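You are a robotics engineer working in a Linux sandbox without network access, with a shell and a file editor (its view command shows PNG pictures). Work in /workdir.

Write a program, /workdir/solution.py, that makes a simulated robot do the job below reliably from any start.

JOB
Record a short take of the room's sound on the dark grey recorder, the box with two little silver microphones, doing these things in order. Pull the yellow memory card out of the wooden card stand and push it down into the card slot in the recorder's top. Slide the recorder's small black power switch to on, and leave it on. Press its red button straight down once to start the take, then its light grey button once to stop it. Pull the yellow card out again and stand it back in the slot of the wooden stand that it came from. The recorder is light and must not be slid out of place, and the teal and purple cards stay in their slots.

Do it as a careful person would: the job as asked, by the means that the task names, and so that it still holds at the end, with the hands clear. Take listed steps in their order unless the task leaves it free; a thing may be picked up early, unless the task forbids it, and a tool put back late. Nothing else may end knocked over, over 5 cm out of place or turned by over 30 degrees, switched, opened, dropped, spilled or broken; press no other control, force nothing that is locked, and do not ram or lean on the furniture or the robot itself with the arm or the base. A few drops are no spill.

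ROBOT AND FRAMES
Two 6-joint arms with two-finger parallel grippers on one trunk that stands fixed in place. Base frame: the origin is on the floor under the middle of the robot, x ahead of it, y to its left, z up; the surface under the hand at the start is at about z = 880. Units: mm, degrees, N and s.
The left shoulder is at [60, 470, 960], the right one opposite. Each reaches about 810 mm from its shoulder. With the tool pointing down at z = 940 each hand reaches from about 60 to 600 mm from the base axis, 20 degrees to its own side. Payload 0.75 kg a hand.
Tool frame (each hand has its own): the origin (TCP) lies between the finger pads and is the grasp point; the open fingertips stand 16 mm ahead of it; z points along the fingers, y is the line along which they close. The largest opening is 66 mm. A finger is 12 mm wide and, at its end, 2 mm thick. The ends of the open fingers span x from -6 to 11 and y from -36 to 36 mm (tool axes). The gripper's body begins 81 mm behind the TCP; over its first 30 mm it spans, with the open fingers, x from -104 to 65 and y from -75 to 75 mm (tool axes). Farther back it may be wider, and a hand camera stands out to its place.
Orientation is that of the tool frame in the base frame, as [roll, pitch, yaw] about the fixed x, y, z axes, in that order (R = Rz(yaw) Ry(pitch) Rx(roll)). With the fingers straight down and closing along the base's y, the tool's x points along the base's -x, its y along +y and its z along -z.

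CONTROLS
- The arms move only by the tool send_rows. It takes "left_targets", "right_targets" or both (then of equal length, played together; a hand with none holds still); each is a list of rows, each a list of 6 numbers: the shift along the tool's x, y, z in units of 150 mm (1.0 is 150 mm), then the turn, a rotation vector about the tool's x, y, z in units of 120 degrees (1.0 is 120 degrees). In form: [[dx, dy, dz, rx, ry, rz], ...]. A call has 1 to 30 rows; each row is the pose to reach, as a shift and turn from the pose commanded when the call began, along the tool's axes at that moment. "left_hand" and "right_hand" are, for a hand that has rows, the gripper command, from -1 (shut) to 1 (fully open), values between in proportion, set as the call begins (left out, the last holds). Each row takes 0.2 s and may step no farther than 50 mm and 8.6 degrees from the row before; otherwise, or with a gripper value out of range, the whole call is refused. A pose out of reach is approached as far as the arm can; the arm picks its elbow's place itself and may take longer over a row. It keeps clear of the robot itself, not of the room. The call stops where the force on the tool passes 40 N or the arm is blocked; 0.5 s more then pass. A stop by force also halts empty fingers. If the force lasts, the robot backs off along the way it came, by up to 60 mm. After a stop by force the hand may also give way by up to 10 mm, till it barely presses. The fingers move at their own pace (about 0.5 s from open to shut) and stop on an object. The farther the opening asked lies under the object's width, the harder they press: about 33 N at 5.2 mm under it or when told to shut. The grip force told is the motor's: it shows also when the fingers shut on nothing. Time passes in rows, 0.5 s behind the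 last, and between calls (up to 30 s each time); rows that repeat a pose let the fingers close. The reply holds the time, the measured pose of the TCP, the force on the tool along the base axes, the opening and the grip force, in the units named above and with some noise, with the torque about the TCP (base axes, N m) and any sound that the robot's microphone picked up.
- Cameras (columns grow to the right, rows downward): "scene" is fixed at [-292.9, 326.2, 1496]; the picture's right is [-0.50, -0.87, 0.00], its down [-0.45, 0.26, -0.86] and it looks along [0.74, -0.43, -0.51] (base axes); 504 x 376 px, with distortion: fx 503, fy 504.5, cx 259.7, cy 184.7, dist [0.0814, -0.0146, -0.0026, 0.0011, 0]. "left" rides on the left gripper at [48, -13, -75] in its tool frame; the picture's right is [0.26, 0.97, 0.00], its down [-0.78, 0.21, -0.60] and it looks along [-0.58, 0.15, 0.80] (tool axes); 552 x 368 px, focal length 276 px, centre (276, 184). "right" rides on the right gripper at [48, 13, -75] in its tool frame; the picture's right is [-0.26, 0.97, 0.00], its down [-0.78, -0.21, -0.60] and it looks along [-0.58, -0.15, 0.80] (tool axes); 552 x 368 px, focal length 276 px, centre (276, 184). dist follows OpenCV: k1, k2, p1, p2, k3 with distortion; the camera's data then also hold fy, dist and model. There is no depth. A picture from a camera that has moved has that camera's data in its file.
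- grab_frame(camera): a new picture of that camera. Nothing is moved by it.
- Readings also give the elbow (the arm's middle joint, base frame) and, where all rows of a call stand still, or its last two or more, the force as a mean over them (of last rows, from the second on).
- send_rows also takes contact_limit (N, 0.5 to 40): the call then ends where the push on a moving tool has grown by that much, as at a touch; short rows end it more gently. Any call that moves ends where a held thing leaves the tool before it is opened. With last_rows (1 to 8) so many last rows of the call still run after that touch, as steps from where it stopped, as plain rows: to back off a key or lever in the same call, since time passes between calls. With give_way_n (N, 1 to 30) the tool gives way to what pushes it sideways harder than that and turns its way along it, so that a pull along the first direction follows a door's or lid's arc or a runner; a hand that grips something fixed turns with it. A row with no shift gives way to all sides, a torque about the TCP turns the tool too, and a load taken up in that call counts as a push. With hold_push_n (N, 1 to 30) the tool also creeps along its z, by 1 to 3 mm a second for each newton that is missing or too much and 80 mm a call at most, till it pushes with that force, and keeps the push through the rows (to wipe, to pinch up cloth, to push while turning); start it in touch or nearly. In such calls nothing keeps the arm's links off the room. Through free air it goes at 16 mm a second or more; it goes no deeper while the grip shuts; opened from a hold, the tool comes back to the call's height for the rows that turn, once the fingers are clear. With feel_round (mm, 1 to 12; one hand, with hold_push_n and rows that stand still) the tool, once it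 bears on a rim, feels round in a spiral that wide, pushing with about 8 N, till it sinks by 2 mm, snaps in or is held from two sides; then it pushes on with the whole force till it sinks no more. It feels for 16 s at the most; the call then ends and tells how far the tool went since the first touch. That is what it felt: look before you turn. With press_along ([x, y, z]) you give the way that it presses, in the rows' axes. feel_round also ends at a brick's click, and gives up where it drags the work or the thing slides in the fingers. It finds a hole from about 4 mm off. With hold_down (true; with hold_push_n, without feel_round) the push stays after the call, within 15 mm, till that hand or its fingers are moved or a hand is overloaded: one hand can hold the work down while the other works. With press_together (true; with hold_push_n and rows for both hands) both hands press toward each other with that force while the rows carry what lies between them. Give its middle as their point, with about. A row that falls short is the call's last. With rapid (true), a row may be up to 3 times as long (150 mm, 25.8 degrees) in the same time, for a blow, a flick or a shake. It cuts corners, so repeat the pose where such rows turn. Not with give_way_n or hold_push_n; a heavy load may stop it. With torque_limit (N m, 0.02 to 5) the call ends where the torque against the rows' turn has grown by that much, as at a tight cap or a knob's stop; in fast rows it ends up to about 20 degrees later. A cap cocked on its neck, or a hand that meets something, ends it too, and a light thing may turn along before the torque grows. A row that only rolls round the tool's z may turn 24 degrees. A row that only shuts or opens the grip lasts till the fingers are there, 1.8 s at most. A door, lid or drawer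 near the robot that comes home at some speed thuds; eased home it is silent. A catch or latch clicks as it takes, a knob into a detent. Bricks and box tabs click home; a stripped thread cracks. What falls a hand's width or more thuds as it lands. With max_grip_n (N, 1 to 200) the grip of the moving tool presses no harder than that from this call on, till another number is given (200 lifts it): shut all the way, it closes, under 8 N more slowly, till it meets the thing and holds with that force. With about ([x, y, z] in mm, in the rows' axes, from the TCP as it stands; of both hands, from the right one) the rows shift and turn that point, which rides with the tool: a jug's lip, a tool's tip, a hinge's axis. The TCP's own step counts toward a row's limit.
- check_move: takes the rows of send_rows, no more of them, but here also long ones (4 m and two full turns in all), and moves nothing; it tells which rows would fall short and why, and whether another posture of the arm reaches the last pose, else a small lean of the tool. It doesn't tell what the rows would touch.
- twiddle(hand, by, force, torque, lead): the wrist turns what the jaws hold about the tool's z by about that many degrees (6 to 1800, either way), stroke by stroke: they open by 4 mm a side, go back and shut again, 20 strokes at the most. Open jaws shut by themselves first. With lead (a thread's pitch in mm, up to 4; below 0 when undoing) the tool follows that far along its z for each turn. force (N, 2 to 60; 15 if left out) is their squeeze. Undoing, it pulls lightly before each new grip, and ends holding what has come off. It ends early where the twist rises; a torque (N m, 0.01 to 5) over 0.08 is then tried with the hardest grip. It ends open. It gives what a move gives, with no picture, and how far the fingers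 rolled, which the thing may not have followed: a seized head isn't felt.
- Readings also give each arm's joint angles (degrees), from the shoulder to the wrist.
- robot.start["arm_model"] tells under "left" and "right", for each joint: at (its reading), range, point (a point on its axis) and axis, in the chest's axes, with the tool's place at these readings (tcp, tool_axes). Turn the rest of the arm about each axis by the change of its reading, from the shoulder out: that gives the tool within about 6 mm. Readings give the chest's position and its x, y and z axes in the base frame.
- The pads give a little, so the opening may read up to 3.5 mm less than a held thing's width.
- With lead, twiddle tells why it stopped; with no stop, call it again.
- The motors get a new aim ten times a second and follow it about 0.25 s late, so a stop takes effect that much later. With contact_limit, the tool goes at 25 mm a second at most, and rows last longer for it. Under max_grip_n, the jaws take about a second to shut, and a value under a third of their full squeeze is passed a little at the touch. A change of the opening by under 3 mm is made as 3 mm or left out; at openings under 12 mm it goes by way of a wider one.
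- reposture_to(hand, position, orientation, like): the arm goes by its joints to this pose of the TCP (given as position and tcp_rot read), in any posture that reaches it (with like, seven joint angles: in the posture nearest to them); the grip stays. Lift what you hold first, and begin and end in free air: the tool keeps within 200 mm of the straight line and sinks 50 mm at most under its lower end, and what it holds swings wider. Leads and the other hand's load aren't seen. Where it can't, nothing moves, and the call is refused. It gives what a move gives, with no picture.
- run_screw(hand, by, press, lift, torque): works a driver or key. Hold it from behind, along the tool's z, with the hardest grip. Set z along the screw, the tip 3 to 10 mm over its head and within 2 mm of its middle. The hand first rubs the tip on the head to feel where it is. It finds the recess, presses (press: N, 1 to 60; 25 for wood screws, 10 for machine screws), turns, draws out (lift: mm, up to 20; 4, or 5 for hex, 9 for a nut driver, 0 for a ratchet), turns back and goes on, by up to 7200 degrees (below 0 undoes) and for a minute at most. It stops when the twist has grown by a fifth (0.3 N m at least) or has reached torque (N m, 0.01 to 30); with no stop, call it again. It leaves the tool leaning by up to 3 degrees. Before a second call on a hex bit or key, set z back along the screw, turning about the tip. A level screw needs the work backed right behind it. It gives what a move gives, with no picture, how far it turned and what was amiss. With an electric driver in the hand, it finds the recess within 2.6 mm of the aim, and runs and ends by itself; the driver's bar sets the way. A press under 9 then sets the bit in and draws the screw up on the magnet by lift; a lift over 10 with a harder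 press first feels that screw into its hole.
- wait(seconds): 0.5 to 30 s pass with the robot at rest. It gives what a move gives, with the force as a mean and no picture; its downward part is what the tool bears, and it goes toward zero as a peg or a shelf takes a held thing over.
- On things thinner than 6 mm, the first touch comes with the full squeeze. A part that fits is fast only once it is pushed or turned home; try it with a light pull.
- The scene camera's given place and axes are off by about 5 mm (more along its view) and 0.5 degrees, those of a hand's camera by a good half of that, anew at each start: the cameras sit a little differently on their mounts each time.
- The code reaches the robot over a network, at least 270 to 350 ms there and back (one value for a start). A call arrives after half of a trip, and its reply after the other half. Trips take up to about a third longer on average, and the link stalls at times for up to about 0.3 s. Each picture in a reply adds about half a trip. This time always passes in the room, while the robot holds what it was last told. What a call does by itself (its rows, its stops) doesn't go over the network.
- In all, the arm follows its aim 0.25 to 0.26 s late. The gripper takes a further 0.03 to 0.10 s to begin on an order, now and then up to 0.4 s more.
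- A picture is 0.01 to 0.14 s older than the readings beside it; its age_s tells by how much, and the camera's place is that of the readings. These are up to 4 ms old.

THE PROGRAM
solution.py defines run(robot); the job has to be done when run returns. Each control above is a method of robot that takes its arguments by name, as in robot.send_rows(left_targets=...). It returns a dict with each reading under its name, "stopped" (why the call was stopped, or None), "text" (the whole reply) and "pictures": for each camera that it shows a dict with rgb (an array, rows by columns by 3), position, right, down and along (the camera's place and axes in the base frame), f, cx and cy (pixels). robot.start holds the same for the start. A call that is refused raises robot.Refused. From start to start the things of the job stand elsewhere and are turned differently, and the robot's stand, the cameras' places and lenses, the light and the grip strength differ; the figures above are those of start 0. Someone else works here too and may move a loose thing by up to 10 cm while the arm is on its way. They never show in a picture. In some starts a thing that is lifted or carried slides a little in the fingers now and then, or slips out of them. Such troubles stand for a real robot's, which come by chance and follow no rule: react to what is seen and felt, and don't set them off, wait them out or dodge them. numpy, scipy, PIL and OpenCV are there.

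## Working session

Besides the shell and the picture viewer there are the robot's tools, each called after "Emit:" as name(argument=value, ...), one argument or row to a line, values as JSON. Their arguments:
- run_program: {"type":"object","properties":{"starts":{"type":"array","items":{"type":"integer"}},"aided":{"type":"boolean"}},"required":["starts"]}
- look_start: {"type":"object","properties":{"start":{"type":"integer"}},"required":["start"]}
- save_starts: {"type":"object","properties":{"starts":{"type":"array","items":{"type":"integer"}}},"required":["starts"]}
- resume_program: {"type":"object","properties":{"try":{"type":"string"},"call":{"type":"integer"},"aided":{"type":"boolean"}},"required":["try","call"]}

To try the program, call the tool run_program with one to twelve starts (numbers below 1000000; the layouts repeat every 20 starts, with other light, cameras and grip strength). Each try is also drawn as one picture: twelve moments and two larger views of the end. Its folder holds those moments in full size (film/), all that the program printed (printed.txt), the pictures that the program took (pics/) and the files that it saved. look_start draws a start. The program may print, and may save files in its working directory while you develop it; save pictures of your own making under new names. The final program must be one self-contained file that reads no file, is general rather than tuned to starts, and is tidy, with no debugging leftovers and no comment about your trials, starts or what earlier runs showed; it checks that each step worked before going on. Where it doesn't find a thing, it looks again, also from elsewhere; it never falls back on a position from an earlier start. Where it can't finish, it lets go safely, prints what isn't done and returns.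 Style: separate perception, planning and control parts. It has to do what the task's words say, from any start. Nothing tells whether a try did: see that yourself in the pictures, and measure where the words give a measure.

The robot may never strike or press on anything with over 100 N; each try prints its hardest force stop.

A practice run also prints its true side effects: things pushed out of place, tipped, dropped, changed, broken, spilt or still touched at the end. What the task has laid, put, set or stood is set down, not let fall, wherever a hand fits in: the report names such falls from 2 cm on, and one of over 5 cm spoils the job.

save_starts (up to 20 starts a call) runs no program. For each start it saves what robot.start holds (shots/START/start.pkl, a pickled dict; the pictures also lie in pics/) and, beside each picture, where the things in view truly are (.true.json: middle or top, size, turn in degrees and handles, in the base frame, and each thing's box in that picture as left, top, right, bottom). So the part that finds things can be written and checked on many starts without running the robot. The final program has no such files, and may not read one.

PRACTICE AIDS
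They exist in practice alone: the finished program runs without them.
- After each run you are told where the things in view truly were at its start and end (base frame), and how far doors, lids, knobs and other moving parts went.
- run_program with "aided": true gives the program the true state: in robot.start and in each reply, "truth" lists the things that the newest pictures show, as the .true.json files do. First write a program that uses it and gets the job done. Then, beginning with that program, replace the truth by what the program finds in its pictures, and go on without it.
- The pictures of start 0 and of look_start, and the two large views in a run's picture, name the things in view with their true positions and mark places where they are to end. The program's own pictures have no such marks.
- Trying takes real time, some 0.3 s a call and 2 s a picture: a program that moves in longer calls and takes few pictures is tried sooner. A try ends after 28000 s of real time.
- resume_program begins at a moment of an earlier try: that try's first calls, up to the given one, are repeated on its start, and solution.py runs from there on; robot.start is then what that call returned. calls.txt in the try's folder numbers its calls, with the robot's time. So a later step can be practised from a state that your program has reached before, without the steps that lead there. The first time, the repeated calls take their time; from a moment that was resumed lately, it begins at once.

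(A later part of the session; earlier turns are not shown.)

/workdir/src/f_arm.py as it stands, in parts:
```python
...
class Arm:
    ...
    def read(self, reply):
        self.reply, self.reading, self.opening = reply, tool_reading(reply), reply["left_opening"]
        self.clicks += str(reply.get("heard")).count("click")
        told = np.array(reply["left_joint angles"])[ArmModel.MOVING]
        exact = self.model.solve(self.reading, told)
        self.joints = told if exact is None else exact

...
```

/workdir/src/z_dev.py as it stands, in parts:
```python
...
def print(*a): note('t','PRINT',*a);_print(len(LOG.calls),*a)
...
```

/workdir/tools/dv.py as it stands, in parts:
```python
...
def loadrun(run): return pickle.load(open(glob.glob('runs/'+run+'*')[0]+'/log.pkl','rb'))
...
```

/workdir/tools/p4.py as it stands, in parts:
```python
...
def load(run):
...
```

Emit:
run_program(
  starts=[102,76,45],
  aided=true,
)

```text
start 102: the program ran to its end; ended at 206 s after 131 calls; force stops 0; side effects: none; picture: runs/028_start102/film.png
truly, at the start (base frame, mm): memory card middle [276.0, 45.0, 902.0], turned -90.0 degrees; recorder's card slot top [321.0, 125.0, 906.0], turned -90.0 degrees; recorder power switch middle [262.0, 120.0, 923.0], slid to 0.0 (shut 0.0, open 12.0); recorder's red button middle [268.0, 235.0, 920.0], slid to -0.0 (shut 0.0, open 2.0); recorder's grey button middle [268.0, 190.0, 920.0], slid to -0.0 (shut 0.0, open 2.0); card stand's left slot top [276.0, 45.0, 886.0], turned -90.0 degrees; lid middle [380.0, -744.0, 1058.0], turned -68.0 degrees; guitar lead middle [520.0, -459.0, 1152.0]; phones knob middle [416.0, -596.0, 960.0], turned to 60.0 degrees (shut 0.0, open 270.0); effects send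 knob middle [390.0, -534.0, 957.0], turned to 135.0 degrees (shut 0.0, open 270.0); effects bass knob middle [421.0, -532.0, 961.0], turned to 135.0 degrees (shut 0.0, open 270.0); phantom power switch middle [454.0, -566.0, 964.0], slid to -0.0 (shut 0.0, open 12.0); mixer power switch middle [456.0, -598.0, 964.0], slid to -0.0 (shut 0.0, open 12.0); effects treble knob middle [452.0, -531.0, 966.0], turned to 135.0 degrees (shut 0.0, open 270.0); effects pan knob middle [360.0, -535.0, 951.0], turned to 135.0 degrees (shut 0.0, open 270.0); aux send knob middle [389.0, -503.0, 957.0], turned to 135.0 degrees (shut 0.0, open 270.0)
truly, at the end (base frame, mm): memory card middle [233.0, -1.0, 896.0], turned -91.0 degrees; recorder's card slot top [321.0, 125.0, 906.0], turned -90.0 degrees; recorder power switch middle [262.0, 120.0, 923.0], slid to 0.0 (shut 0.0, open 12.0); recorder's red button middle [268.0, 235.0, 920.0], slid to -0.0 (shut 0.0, open 2.0); recorder's grey button middle [268.0, 190.0, 920.0], slid to -0.0 (shut 0.0, open 2.0); card stand's left slot top [276.0, 45.0, 886.0], turned -90.0 degrees; lid middle [380.0, -744.0, 1058.0], turned -68.0 degrees; guitar lead middle [520.0, -459.0, 1152.0]; phones knob middle [416.0, -596.0, 960.0], turned to 60.0 degrees (shut 0.0, open 270.0); effects send knob middle [390.0, -534.0, 957.0], turned to 135.0 degrees (shut 0.0, open 270.0); effects bass knob middle [421.0, -532.0, 961.0], turned to 135.0 degrees (shut 0.0, open 270.0); phantom power switch middle [454.0, -566.0, 964.0], slid to -0.0 (shut 0.0, open 12.0); mixer power switch middle [456.0, -598.0, 964.0], slid to -0.0 (shut 0.0, open 12.0); effects treble knob middle [452.0, -531.0, 966.0], turned to 135.0 degrees (shut 0.0, open 270.0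); effects pan knob middle [360.0, -535.0, 951.0], turned to 135.0 degrees (shut 0.0, open 270.0); aux send knob middle [389.0, -503.0, 957.0], turned to 135.0 degrees (shut 0.0, open 270.0)
truly, parts that move: recorder power switch slides from 0 (shut) to 12 (open) mm: 0 at the start, 0 to 0 on the way, 0 at the end; recorder's red button slides from 0 (shut) to 2 (open) mm: -0 at the start, -0 to -0 on the way, -0 at the end; recorder's grey button slides from 0 (shut) to 2 (open) mm: -0 at the start, -0 to -0 on the way, -0 at the end; phones knob turns from 0 (shut) to 270 (open) degrees: 60 at the start, 60 to 60 on the way, 60 at the end; effects send knob turns from 0 (shut) to 270 (open) degrees: 135 at the start, 135 to 135 on the way, 135 at the end; effects bass knob turns from 0 (shut) to 270 (open) degrees: 135 at the start, 135 to 135 on the way, 135 at the end; phantom power switch slides from 0 (shut) to 12 (open) mm: -0 at the start, -0 to -0 on the way, -0 at the end; mixer power switch slides from 0 (shut) to 12 (open) mm: -0 at the start, -0 to -0 on the way, -0 at the end
5 FAKE find [-61. -51.   8.]
22 FAKE pull_card [23. 28. -3.]
24 Trying again: the card stand isn't where it was.
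57 FAKE push_card [-44. -27.   3.]
61 Trying again: the recorder isn't where it was.
75 Trying again: the recorder can't be found.
89 Trying again: the recorder can't be found.
103 Trying again: the recorder can't be found.
113 Stopped because the arm was stopped in row 5 (left hand): the arm was blocked (upper arm on something outside); the commanded pose is now the measured one. Not done: putting the yellow card into the recorder; switching the recorder on; starting the take; stopping the take; standing the yellow card back in its slot.

start 76: the program ran to its end; ended at 403 s after 304 calls; force stops 0; side effects: none; picture: runs/028_start76/film.png
truly, at the start (base frame, mm): memory card middle [484.0, 45.0, 902.0], turned -90.0 degrees; recorder's card slot top [529.0, 125.0, 906.0], turned -90.0 degrees; recorder power switch middle [470.0, 120.0, 923.0], slid to 0.0 (shut 0.0, open 12.0); recorder's red button middle [476.0, 235.0, 920.0], slid to -0.0 (shut 0.0, open 2.0); recorder's grey button middle [476.0, 190.0, 920.0], slid to -0.0 (shut 0.0, open 2.0); card stand's left slot top [484.0, 45.0, 886.0], turned -90.0 degrees; effects channel fader middle [367.0, -539.0, 939.0], slid to -0.0 (shut 0.0, open 56.0); aux channel fader middle [365.0, -508.0, 939.0], slid to -0.0 (shut 0.0, open 56.0); main fader middle [369.0, -600.0, 939.0], slid to -0.0 (shut 0.0, open 56.0); computer channel fader middle [364.0, -477.0, 939.0], slid to -0.0 (shut 0.0, open 56.0); effects pan knob middle [460.0, -535.0, 951.0], turned to 135.0 degrees (shut 0.0, open 270.0); aux pan knob middle [458.0, -504.0, 951.0], turned to 135.0 degrees (shut 0.0, open 270.0); computer pan knob middle [457.0, -473.0, 951.0], turned to 135.0 degrees (shut 0.0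, open 270.0); microphone channel fader middle [360.0, -384.0, 939.0], slid to -0.0 (shut 0.0, open 56.0); effects send knob middle [490.0, -534.0, 957.0], turned to 135.0 degrees (shut 0.0, open 270.0); aux send knob middle [489.0, -503.0, 957.0], turned to 135.0 degrees (shut 0.0, open 270.0)
truly, at the end (base frame, mm): memory card middle [484.0, 46.0, 902.0], turned -89.0 degrees; recorder's card slot top [529.0, 125.0, 906.0], turned -90.0 degrees; recorder power switch middle [482.0, 120.0, 923.0], slid to 12.0 (shut 0.0, open 12.0); recorder's red button middle [476.0, 235.0, 920.0], slid to -0.0 (shut 0.0, open 2.0); recorder's grey button middle [476.0, 190.0, 920.0], slid to -0.0 (shut 0.0, open 2.0); card stand's left slot top [483.0, 46.0, 886.0], turned -90.0 degrees; effects channel fader middle [367.0, -539.0, 939.0], slid to -0.0 (shut 0.0, open 56.0); aux channel fader middle [365.0, -508.0, 939.0], slid to -0.0 (shut 0.0, open 56.0); main fader middle [369.0, -600.0, 939.0], slid to -0.0 (shut 0.0, open 56.0); computer channel fader middle [364.0, -477.0, 939.0], slid to -0.0 (shut 0.0, open 56.0); effects pan knob middle [460.0, -535.0, 951.0], turned to 135.0 degrees (shut 0.0, open 270.0); aux pan knob middle [458.0, -504.0, 951.0], turned to 135.0 degrees (shut 0.0, open 270.0); computer pan knob middle [457.0, -473.0, 951.0], turned to 135.0 degrees (shut 0.0, open 270.0); microphone channel fader middle [360.0, -384.0, 939.0], slid to -0.0 (shut 0.0, open 56.0); effects send knob middle [490.0, -534.0, 957.0], turned to 135.0 degrees (shut 0.0, open 270.0); keys pan knob middle [456.0, -442.0, 951.0], turned to 135.0 degrees (shut 0.0, open 270.0)
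truly, parts that move: recorder power switch slides from 0 (shut) to 12 (open) mm: 0 at the start, 0 to 12 on the way, 12 at the end; recorder's red button slides from 0 (shut) to 2 (open) mm: -0 at the start, -0 to 2 on the way, -0 at the end; recorder's grey button slides from 0 (shut) to 2 (open) mm: -0 at the start, -0 to 2 on the way, -0 at the end; effects channel fader slides from 0 (shut) to 56 (open) mm: -0 at the start, -0 to -0 on the way, -0 at the end; aux channel fader slides from 0 (shut) to 56 (open) mm: -0 at the start, -0 to -0 on the way, -0 at the end; main fader slides from 0 (shut) to 56 (open) mm: -0 at the start, -0 to -0 on the way, -0 at the end; computer channel fader slides from 0 (shut) to 56 (open) mm: -0 at the start, -0 to -0 on the way, -0 at the end; effects pan knob turns from 0 (shut) to 270 (open) degrees: 135 at the start, 135 to 135 on the way, 135 at the end
5 FAKE find [-58.  58.   5.]
13 FAKE pull_card [-31. -61. -13.]
15 Trying again: the card stand isn't where it was.
57 FAKE push_card [-22. -26.  -4.]
61 Trying again: the recorder isn't where it was.
92 Trying again: the card doesn't slip into the recorder's slot.
143 FAKE switch_on [  7. -38.   5.]
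145 Trying again: the recorder isn't where it was.
171 FAKE press [-20.  18.   7.]
173 Trying again: the recorder isn't where it was.
193 FAKE press [  9. -99.   7.]
195 Trying again: the recorder isn't where it was.
213 FAKE pull_card [  9. -40.  -1.]
215 Trying again: the recorder isn't where it was.
243 FAKE push_card [-95.  15.  10.]
247 Trying again: the card stand isn't where it was.
302 The take is recorded and the yellow card is back in the stand.

start 45: the program ran to its end; ended at 174 s after 114 calls; force stops 1, the hardest at 40 N; side effects: card yellow on the floor; picture: runs/028_start45/film.png
truly, at the start (base frame, mm): memory card middle [359.0, 45.0, 902.0], turned -90.0 degrees; recorder's card slot top [404.0, 125.0, 906.0], turned -90.0 degrees; recorder power switch middle [345.0, 120.0, 923.0], slid to 0.0 (shut 0.0, open 12.0); recorder's red button middle [351.0, 235.0, 920.0], slid to -0.0 (shut 0.0, open 2.0); recorder's grey button middle [351.0, 190.0, 920.0], slid to -0.0 (shut 0.0, open 2.0); card stand's left slot top [359.0, 45.0, 886.0], turned -90.0 degrees; effects channel fader middle [367.0, -539.0, 939.0], slid to -0.0 (shut 0.0, open 56.0); aux channel fader middle [365.0, -508.0, 939.0], slid to -0.0 (shut 0.0, open 56.0); main fader middle [369.0, -600.0, 939.0], slid to -0.0 (shut 0.0, open 56.0); computer channel fader middle [364.0, -477.0, 939.0], slid to -0.0 (shut 0.0, open 56.0); keys channel fader middle [363.0, -446.0, 939.0], slid to -0.0 (shut 0.0, open 56.0); guitar channel fader middle [361.0, -415.0, 939.0], slid to -0.0 (shut 0.0, open 56.0); effects pan knob middle [460.0, -535.0, 951.0], turned to 135.0 degrees (shut 0.0, open 270.0); aux pan knob middle [458.0, -504.0, 951.0],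 turned to 135.0 degrees (shut 0.0, open 270.0); computer pan knob middle [457.0, -473.0, 951.0], turned to 135.0 degrees (shut 0.0, open 270.0); headphones middle [490.0, 520.0, 917.0], turned -70.0 degrees
truly, at the end (base frame, mm): memory card middle [294.0, 564.0, 12.0], turned 88.0 degrees; recorder's card slot top [404.0, 125.0, 906.0], turned -90.0 degrees; recorder power switch middle [345.0, 120.0, 923.0], slid to 0.0 (shut 0.0, open 12.0); recorder's red button middle [351.0, 235.0, 920.0], slid to -0.0 (shut 0.0, open 2.0); recorder's grey button middle [351.0, 190.0, 920.0], slid to -0.0 (shut 0.0, open 2.0); card stand's left slot top [358.0, 45.0, 886.0], turned -90.0 degrees; effects channel fader middle [367.0, -539.0, 939.0], slid to -0.0 (shut 0.0, open 56.0); aux channel fader middle [365.0, -508.0, 939.0], slid to -0.0 (shut 0.0, open 56.0); main fader middle [369.0, -600.0, 939.0], slid to -0.0 (shut 0.0, open 56.0); computer channel fader middle [364.0, -477.0, 939.0], slid to -0.0 (shut 0.0, open 56.0); keys channel fader middle [363.0, -446.0, 939.0], slid to -0.0 (shut 0.0, open 56.0); guitar channel fader middle [361.0, -415.0, 939.0], slid to -0.0 (shut 0.0, open 56.0); effects pan knob middle [460.0, -535.0, 951.0], turned to 135.0 degrees (shut 0.0, open 270.0); aux pan knob middle [458.0, -504.0, 951.0], turned to 135.0 degrees (shut 0.0, open 270.0); computer pan knob middle [457.0, -473.0, 951.0], turned to 135.0 degrees (shut 0.0, open 270.0); microphone channel fader middle [360.0, -384.0, 939.0], slid to -0.0 (shut 0.0, open 56.0)
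truly, parts that move: recorder power switch slides from 0 (shut) to 12 (open) mm: 0 at the start, 0 to 0 on the way, 0 at the end; recorder's red button slides from 0 (shut) to 2 (open) mm: -0 at the start, -0 to -0 on the way, -0 at the end; recorder's grey button slides from 0 (shut) to 2 (open) mm: -0 at the start, -0 to -0 on the way, -0 at the end; effects channel fader slides from 0 (shut) to 56 (open) mm: -0 at the start, -0 to -0 on the way, -0 at the end; aux channel fader slides from 0 (shut) to 56 (open) mm: -0 at the start, -0 to -0 on the way, -0 at the end; main fader slides from 0 (shut) to 56 (open) mm: -0 at the start, -0 to -0 on the way, -0 at the end; computer channel fader slides from 0 (shut) to 56 (open) mm: -0 at the start, -0 to -0 on the way, -0 at the end; keys channel fader slides from 0 (shut) to 56 (open) mm: -0 at the start, -0 to -0 on the way, -0 at the end
5 FAKE find [-61. -51.   8.]
20 FAKE pull_card [-20.  70.  -7.]
22 Trying again: the card stand isn't where it was.
53 FAKE push_card [ 19.  33. -11.]
59 Trying again: the recorder isn't where it was.
77 Trying again: the recorder can't be found.
92 Trying again: the recorder can't be found.
93 Stopped because the arm was stopped in row 4 (left hand): the force on the tool passed its limit at 40 N (the readings are from after the stop); the commanded pose is now the measured one. Not done: putting the yellow card into the recorder; switching the recorder on; starting the take; stopping the take; standing the yellow card back in its slot.
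```

```bash
cd /workdir; python3 - <<'E'
exec(open('tools/dv.py').read())
for run,lo,hi in (('028_start102',59,76),('028_start45',53,80)):
  s,c,n=loadrun(run);print(run)
  for i in range(lo,hi):
    nm,k,r=c[i-1][:3]
    if nm=='send_rows': print(i,np.round(r['left_position']),np.round(r['left_tcp_rot']),(r['stopped'] or '')[:70])
    for x in n:
        if x[0]==i and x[1]=='t' and x[2] not in('move','card'): print('    ',*x[2:7],np.round(x[7]) if len(x)>7 else '')
E
```

```text
028_start102
     refine card glance True (106, 106, 1.0) [  2.  -3.  -4. 884. 253. 151.   3. 276.  -2.   0.]
60 [ 269.  134. 1000.] [177. -28. -82.] 
     refine reco main False (44, 140, 0.34) [  2.  -3.  -4. 884. 253. 151.   3. 276.  -2.   0.]
     PRINT Trying again: the recorder isn't where it was. 
62 [ 188.  198. 1006.] [-170.  -27.  -87.] 
     refine reco main False (66, 161, 0.36) [  2.  -3.  -4. 884. 253. 151.   3. 276.  -2.   0.]
     relocate reco 0.12999999523162842 [252.6, 150.8, 3.1] 
66 [ 328.  436. 1121.] [176. -12. -85.] 
     relocate reco 0.8700000047683716 [291.0, 176.0, 0.0] 
69 [ 210.  226. 1006.] [-170.  -26.  -91.] 
     relocate reco 0.15000000596046448 [291.0, 176.0, 0.0] 
71 [195. 278. 993.] [-171.  -24.  -90.] stopped in row 5 (left hand): the arm was blocked; the commanded pose 
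72 [ 186.  156. 1000.] [-171.  -26.  -90.] 
     relocate reco 0.1899999976158142 [291.0, 176.0, 0.0] 
74 [ 189.  220. 1012.] [-169.  -28.  -92.] 
     relocate reco 0.14000000059604645 [291.0, 176.0, 0.0] 
     PRINT Trying again: the recorder can't be found. 
028_start45
53 [358.  55. 993.] [178. -28. -82.] 
     PRINT FAKE push_card [ 19.  33. -11.] 
54 [315.  53. 977.] [178. -28. -82.] 
     refine card glance True (114, 114, 1.0) [  3.  -2.  -7. 882. 397. 210. -11. 357.  -3.  -0.]
56 [344.  30. 963.] [178. -28. -82.] 
     refine card glance True (59, 59, 1.0) [  3.  -2.  -7. 882. 397. 210. -11. 357.  -3.  -0.]
58 [ 411.  191. 1000.] [179. -31. -93.] 
     refine reco main False (29, 125, 0.0) [  3.  -2.  -7. 882. 397. 210. -11. 357.  -3.  -0.]
     PRINT Trying again: the recorder isn't where it was. 
60 [ 323.  275. 1008.] [-167.  -28.  -99.] 
     refine reco main False (51, 192, 0.28) [  3.  -2.  -7. 882. 397. 210. -11. 357.  -3.  -0.]
     relocate reco 0.3100000023841858 [278.6, 263.0, 0.0] 
     refine reco main False (75, 215, 0.29) [  3.  -2.  -7. 882. 279. 263.   0. 357.  -3.  -0.]
62 [ 200.  313. 1002.] [-168.  -28.  -88.] 
     relocate reco 0.1899999976158142 [278.6, 263.0, 0.0] 
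66 [ 358.  390. 1145.] [178. -12. -82.] 
     relocate reco 0.6899999976158142 [378.0, 176.0, 0.0] 
69 [ 295.  227. 1003.] [-169.  -27.  -87.] 
     relocate reco 0.30000001192092896 [269.0, 217.0, 0.0] 
     refine reco main False (65, 178, 0.3) [  3.  -2.  -7. 882. 269. 217.   0. 357.  -3.  -0.]
71 [ 199.  264. 1001.] [-168.  -28.  -88.] stopped in row 7 (left hand): the arm was blocked (upper arm on someth
72 [ 277.  294. 1005.] [-168.  -28.  -87.] 
     relocate reco 0.23000000417232513 [269.0, 217.0, 0.0] 
74 [267. 159. 999.] [-169.  -27.  -88.] 
     relocate reco 0.1899999976158142 [269.0, 217.0, 0.0] 
76 [ 225.  222. 1009.] [-168.  -28.  -88.] 
     relocate reco 0.2199999988079071 [269.0, 217.0, 0.0] 
     PRINT Trying again: the recorder can't be found. 
78 [ 196.  258. 1000.] [-169.  -27.  -87.] stopped in row 4 (left hand): the arm was blocked (upper arm on someth
```

```bash
cd /workdir; python3 - <<'E'
exec(open('tools/dv.py').read())
for d in sorted(glob.glob('runs/02[0458]*')+glob.glob('runs/019*')+glob.glob('runs/017_start2')):
  s,c,n=pickle.load(open(d+'/log.pkl','rb'))
  J=np.array([x[2]['left_joint angles'] for x in c if x[0]=='send_rows' and not x[2]['stopped']])
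  S=[(np.round(x[2]['left_joint angles'])[[0,1,3]].tolist(),np.round(x[2]['left_elbow']).tolist()) for x in c if x[0]=='send_rows' and x[2]['stopped']]
  if J[:,1].min()<-15 or S: print(d[5:],'start',s['left_joint angles'][:2],'min',J[J[:,1].argmin()][[0,1,3]],S[:4])
print(np.percentile([pickle.load(open(f'shots/{k}/start.pkl','rb'))['left_joint angles'][1] for k in range(100)],[0,10,50]))
E
```

```text
019_start14 start [9.8, -10.0] min [ 17.8 -15.6 128.4] []
019_start19 start [16.4, -2.9] min [ 47.  -17.7 129.8] []
019_start9 start [35.4, -16.3] min [ 28.2 -20.3  87.6] []
020_start2 start [10.0, -14.4] min [ 48.8 -20.6 131.7] []
025_start102 start [6.6, -15.4] min [ 78.4 -26.3 130.5] [([79.0, -33.0, 135.0], [38.0, 581.0, 1244.0]), ([74.0, -33.0, 134.0], [28.0, 580.0, 1244.0])]
025_start118 start [26.0, -3.9] min [ 13.1 -15.7 122.1] []
028_start102 start [6.6, -15.4] min [ 58.8 -33.  135.1] [([46.0, -39.0, 140.0], [-39.0, 574.0, 1230.0]), ([46.0, -39.0, 140.0], [-40.0, 574.0, 1230.0]), ([46.0, -40.0, 140.0], [-41.0, 574.0, 1229.0]), ([43.0, -41.0, 141.0], [-50.0, 574.0, 1226.0])]
028_start45 start [14.4, -7.2] min [ 35.  -48.1 143.9] [([51.0, -39.0, 140.0], [-30.0, 581.0, 1230.0]), ([53.0, -38.0, 139.0], [-23.0, 581.0, 1232.0]), ([52.0, -38.0, 140.0], [-26.0, 581.0, 1232.0]), ([55.0, -38.0, 140.0], [-19.0, 581.0, 1234.0])]
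[-23.8  -15.07  -4.35]
```

```bash
cd /workdir; python3 - <<'E'
exec(open('tools/dv.py').read())
s,c,n=loadrun('028_start45')
for i in list(range(80,98))+[112,113,114]:
    nm,k,r=c[i-1][:3]
    if nm=='send_rows': print(i,np.round(r['left_position']),np.round(r['left_tcp_rot']),r['left_opening'],(r['stopped'] or '')[:70],[t['centre'] for t in r['truth'] if t['name']=='memory card'][:1])
    for x in n:
        if x[0]==i and x[1]=='t' and x[2] in('relocate',): print('    ',*x[2:7],np.round(x[7]) if len(x)>7 else '')
E
```

```text
81 [ 359.  389. 1148.] [178. -14. -83.] 0.9  [[358.0, 382.0, 1127.0]]
     relocate reco 0.6800000071525574 [378.0, 176.0, 0.0] 
84 [ 297.  228. 1002.] [-169.  -27.  -87.] 0.9  [[302.0, 219.0, 981.0]]
     relocate reco 0.3100000023841858 [269.0, 211.0, 0.0] 
86 [ 199.  260. 1000.] [-168.  -27.  -88.] 0.9 stopped in row 7 (left hand): the arm was blocked (upper arm on someth [[206.0, 254.0, 979.0]]
87 [ 274.  296. 1002.] [-169.  -28.  -87.] 0.9  [[278.0, 285.0, 981.0]]
     relocate reco 0.2199999988079071 [269.0, 211.0, 0.0] 
89 [ 270.  157. 1000.] [-169.  -27.  -87.] 0.9  [[277.0, 151.0, 978.0]]
     relocate reco 0.20000000298023224 [269.0, 211.0, 0.0] 
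91 [ 225.  222. 1007.] [-168.  -28.  -88.] 0.9  [[233.0, 215.0, 986.0]]
     relocate reco 0.2199999988079071 [269.0, 211.0, 0.0] 
93 [190. 261. 990.] [-170.  -25.  -87.] 0.9 stopped in row 4 (left hand): the force on the tool passed its limit a [[197.0, 256.0, 968.0]]
94 [315.   4. 975.] [178. -18. -83.] 0.9  [[318.0, 2.0, 953.0]]
95 [313.   3. 931.] [178. -18. -82.] 0.9  [[316.0, 1.0, 909.0]]
96 [313.   3. 929.] [178. -18. -82.] 0.9  [[316.0, 1.0, 908.0]]
97 [312.   2. 929.] [178. -18. -82.] 0.9  [[315.0, 0.0, 907.0]]
112 [313.   2. 946.] [178. -18. -83.] 22.9  [[294.0, 564.0, 12.0]]
113 [313.   1. 976.] [178. -18. -83.] 22.9  [[294.0, 564.0, 12.0]]
114 [ 355.  383. 1147.] [179. -14. -84.] 22.9  [[294.0, 564.0, 12.0]]
```

```bash
cd /workdir; ls; cat src/a_head.py src/c_track.py
```

```text
__pycache__
pics
runs
shots
solution.py
src
src_ctx2
start0
tools
"""Record a short take on the field recorder, with the left arm and its hand camera.

Units are mm and degrees. Each thing has a frame of its own: the origin in the middle of its top,
x towards its back, y to its left, z up.
"""
import collections
import itertools

import cv2
import numpy as np
from scipy.ndimage import gaussian_filter1d, map_coordinates, maximum_filter
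from scipy.spatial.transform import Rotation

# ---------------------------------------------------------------------------- the things' shapes

TABLE_Z = 880.0
WORK_AREA, WORK_RADIUS = (400.0, 150.0), 400.0
RECORDER_HEIGHT = 38.0
RECORDER_SLOT = np.array([25.0, -55.0, 0.0])
DISPLAY, DISPLAY_SIZE = np.array([20.0, 25.0, 0.0]), (28.0, 94.0)
RED_BUTTON = np.array([-28.0, 55.0, 3.0])
GREY_BUTTON = np.array([-28.0, 10.0, 3.0])
BUTTON_SIZE = (18.0, 26.0)
SWITCH_OFF = np.array([-34.0, -60.0, 9.0])
SWITCH_TRAVEL = 12.0
STAND_SIZE = (45.0, 135.0, 18.0)
STAND_SLOTS = [np.array([0.0, y, 0.0]) for y in (45.0, 0.0, -45.0)]
SLOT_SIZE = (4.0, 26.0)
SLOT_DEPTH = 12.0
CARD_SIZE = np.array([2.0, 24.0, 32.0])

FULL_OPENING = 66.0
FINGERTIP_Z = 16.0
FINGERTIP_X = (-1.86, 7.93)
FINGERTIP = np.array([3.0, 0.0, FINGERTIP_Z])
FINGERTIP_CORNER = np.array([-1.5, 0.0, FINGERTIP_Z])
UP = np.array([0.0, 0.0, 1.0])


class Failure(Exception):
    """A step can't be finished."""


class Setback(Failure):
    """A step went wrong in a way that another try may mend."""


# ---------------------------------------------------------------------------- geometry

def turn(vector):
    """The rotation matrix of a rotation vector."""
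    return Rotation.from_rotvec(np.asarray(vector, float), degrees=True).as_matrix()


def turn_vector(rotation):
    return Rotation.from_matrix(rotation).as_rotvec(degrees=True)


def frame(rotation, position):
    pose = np.eye(4)
    pose[:3, :3], pose[:3, 3] = rotation, position
    return pose


def upright_frame(place):
    """The pose of something that stands at place = (x, y, z, yaw)."""
    return frame(turn(UP * place[3]), place[:3])


def apply(pose, points):
    return np.asarray(points, float) @ pose[:3, :3].T + pose[:3, 3]


def nearest_rotation(columns):
    u, _, vt = np.linalg.svd(np.transpose(columns))
    return u @ vt


def unit(vectors):
    return vectors / np.linalg.norm(vectors, axis=-1, keepdims=True)


def grid(centre, first, second, size, cell):
    """Points that cover a rectangle spanned by two axes."""
    along_first, along_second = (np.arange(-length / 2, length / 2 + cell / 2, cell) for length in size)
    return centre + along_first[:, None, None] * np.eye(3)[first] + along_second[None, :, None] * np.eye(3)[second]


def tool_reading(reply):
    rotation = Rotation.from_euler("xyz", reply["left_tcp_rot"], degrees=True).as_matrix()
    return frame(rotation, reply["left_position"])


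# ---------------------------------------------------------------------------- perception: tracking

class Thing:
    """A tracked thing: its height, its colours, and where its x, y and yaw lie in the tracker's state."""

    def __init__(self, name, first, height, looks):
        self.name, self.height, self.looks = name, height, looks
        self.own = np.arange(first, first + 3)
        self.indices = np.r_[0:4, self.own]

    def pose(self, table_z, x, y, yaw):
        return upright_frame([x, y, table_z + self.height, yaw])


RECORDER = Thing("recorder", 4, RECORDER_HEIGHT, RECORDER_LOOKS)
STAND = Thing("card stand", 7, STAND_SIZE[2], STAND_LOOKS)


def agreement(fit, edges):
    """The share of the edge points in view that fit; those that tell x and those that tell y count alike."""
    across = np.abs(edges.outward[:, 0]) > 0.5
    shares = [(fit.fitting[part].sum() + 1) / (fit.seen[part].sum() + 1) for part in (across, ~across)]
    return np.mean(shares) * (fit.fitting.sum() >= 40)


class Tracker:
    """Keeps the things' places relative to the hand, from the hand camera's pictures.

    The TCP's position is taken as read. Its true orientation is the read one, turned by a small
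    rotation. One Kalman filter estimates that rotation, the table's height and the things' places.
    """

    NEARBY = np.array(list(itertools.product([0], [0], [0], (-4, 0, 4), *[np.arange(-12, 12.1, 1.0)] * 2, np.arange(-6, 6.1, 2.0))))

    def __init__(self, start):
        self.last_reading = tool_reading(start)
        self.given_mount = np.linalg.inv(self.last_reading) @ Picture(start["pictures"]["left"]).pose
        self.mount, self.mount_quality, self.backdrop = self.given_mount, 0.0, None
        self.state = np.r_[np.zeros(3), TABLE_Z, WORK_AREA, 0.0, WORK_AREA, 0.0]
        self.covariance = np.diag(np.r_[4.0, 4.0, 4.0, 8.0, np.full(6, 50.0)] ** 2)
        self.empty_slot, self.fixed = {RECORDER: RECORDER_SLOT, STAND: None}, set()

    def true_pose(self, reading, error=None):
        return frame(turn(self.state[:3] if error is None else error) @ reading[:3, :3], reading[:3, 3])

    def reading_for(self, pose):
        return self.true_pose(pose, -self.state[:3])

    def pose(self, thing):
        return thing.pose(*self.state[thing.indices[3:]])

    def view(self, thing, picture):
        """The camera's pose in a thing's frame."""
        return np.linalg.inv(self.pose(thing)) @ self.camera_pose(picture)

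    def calibrate(self, data):
        """Finds the camera's true place on the hand from the outline of the open fingers."""
        self.backdrop = data["rgb"] if self.backdrop is None else np.maximum(self.backdrop, data["rgb"])
        picture, edges = Picture({**data, "rgb": self.backdrop}), finger_edges(FULL_OPENING)

        def mount_of(x):
            return frame(turn(x[3:]) @ self.given_mount[:3, :3], self.given_mount[:3, 3] + x[:3])

        spread = np.diag([20, 20, 20, 0.4, 0.4, 0.4]) ** 2
        starts = itertools.product((-5, 0, 5), (-2, 2), (-6, 0, 6), [0], [0], [0])
        fits = [fit_edges(picture, edges, mount_of, np.zeros(6), spread, (12, 6, 3, 2), s, least=6.0) for s in starts]
        best = max(fits, key=lambda fit: fit.fitting.sum())
        if best.fitting.sum() / best.seen.sum() > self.mount_quality:
            self.mount, self.mount_quality = mount_of(best.state), best.fitting.sum() / best.seen.sum()

    def take(self, data, reading, opening):
        """Prepares a new hand picture, and lets the estimates age with the way travelled."""
        if opening > FULL_OPENING - 0.5 and self.mount_quality < 0.92:
            self.calibrate(data)
        picture = Picture(data)
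        picture.reading = reading
        for body in finger_bodies(opening):
            picture.hide(self.mount, body)
        step = np.linalg.inv(self.last_reading) @ reading
        way = np.linalg.norm(step[:3, 3]) + 3 * np.linalg.norm(turn_vector(step[:3, :3]))
        self.covariance += np.diag(np.r_[[0.1 + 0.003 * way] * 3, 0.0, [0.3 + 0.015 * way, 0.3 + 0.015 * way, 0.2] * 2] ** 2)
        for together in ([3], [4, 7], [5, 8]):
            self.covariance[np.ix_(together, together)] += (0.4 + 0.012 * way) ** 2
        self.last_reading = reading
        return picture

    def doubt(self, thing, shift=2.0, yaw=1.0):
        """Allows for a thing having been nudged."""
        self.covariance[thing.own, thing.own] += np.square([shift, shift, yaw])

    def place(self, thing, place):
        """Starts afresh from a rough place (x, y, yaw)."""
        self.state[thing.own] = place
        self.covariance[thing.own, :] = self.covariance[:, thing.own] = 0.0
        self.doubt(thing, 20.0, 10.0)
        self.fixed.discard(thing)

    def camera_pose(self, picture):
        return self.true_pose(picture.reading) @ self.mount

    def relocate(self, thing, cameras, centre, radius):
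        """Seeks a thing by its colours all round a place; tells whether something like it shows."""
        score, place = spot(cameras, thing.looks, np.array([*centre[:2], self.pose(thing)[2, 3]]), radius)
        self.last_score = score
        if score > 0.28:
            self.place(thing, place)
        return score > 0.28

    def refine(self, thing, picture, widely=True):
        """Fits a thing at its expected place, or else within a centimetre; tells whether it was there."""
        def camera_pose_of(x):
            return np.linalg.inv(thing.pose(*x[3:])) @ self.true_pose(picture.reading, x[:3]) @ self.mount

        def fit_from(start):
            return fit_edges(picture, edges, camera_pose_of, prior, self.covariance[block], (8, 5, 3, 2), start)

        eye, empty_slot = self.view(thing, picture)[:3, 3], self.empty_slot[thing]
        edges = recorder_edges(empty_slot) if thing is RECORDER else stand_edges(eye, empty_slot)
        prior, block = self.state[thing.indices], np.ix_(thing.indices, thing.indices)
        fit = fit_from(prior)
        if widely and agreement(fit, edges) < 0.88:
            self.doubt(thing, 4.0, 2.0)
            starts = [prior, *likely_starts(picture, edges, camera_pose_of, prior, self.NEARBY)]
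            fit = max(map(fit_from, starts), key=lambda candidate: agreement(candidate, edges))
        self.quality = (int(fit.fitting.sum()), int(fit.seen.sum()), round(float(agreement(fit, edges)), 2))
        if agreement(fit, edges) < 0.75:
            return False
        self.state += self.covariance[:, thing.indices] @ np.linalg.solve(self.covariance[block], fit.state - prior)
        weight = np.linalg.inv(self.covariance)
        weight[block] += fit.information
        self.covariance = np.linalg.inv(weight)
        if min(fit.information[4, 4], fit.information[5, 5]) > 3.0:
            self.fixed.add(thing)
        return True
```

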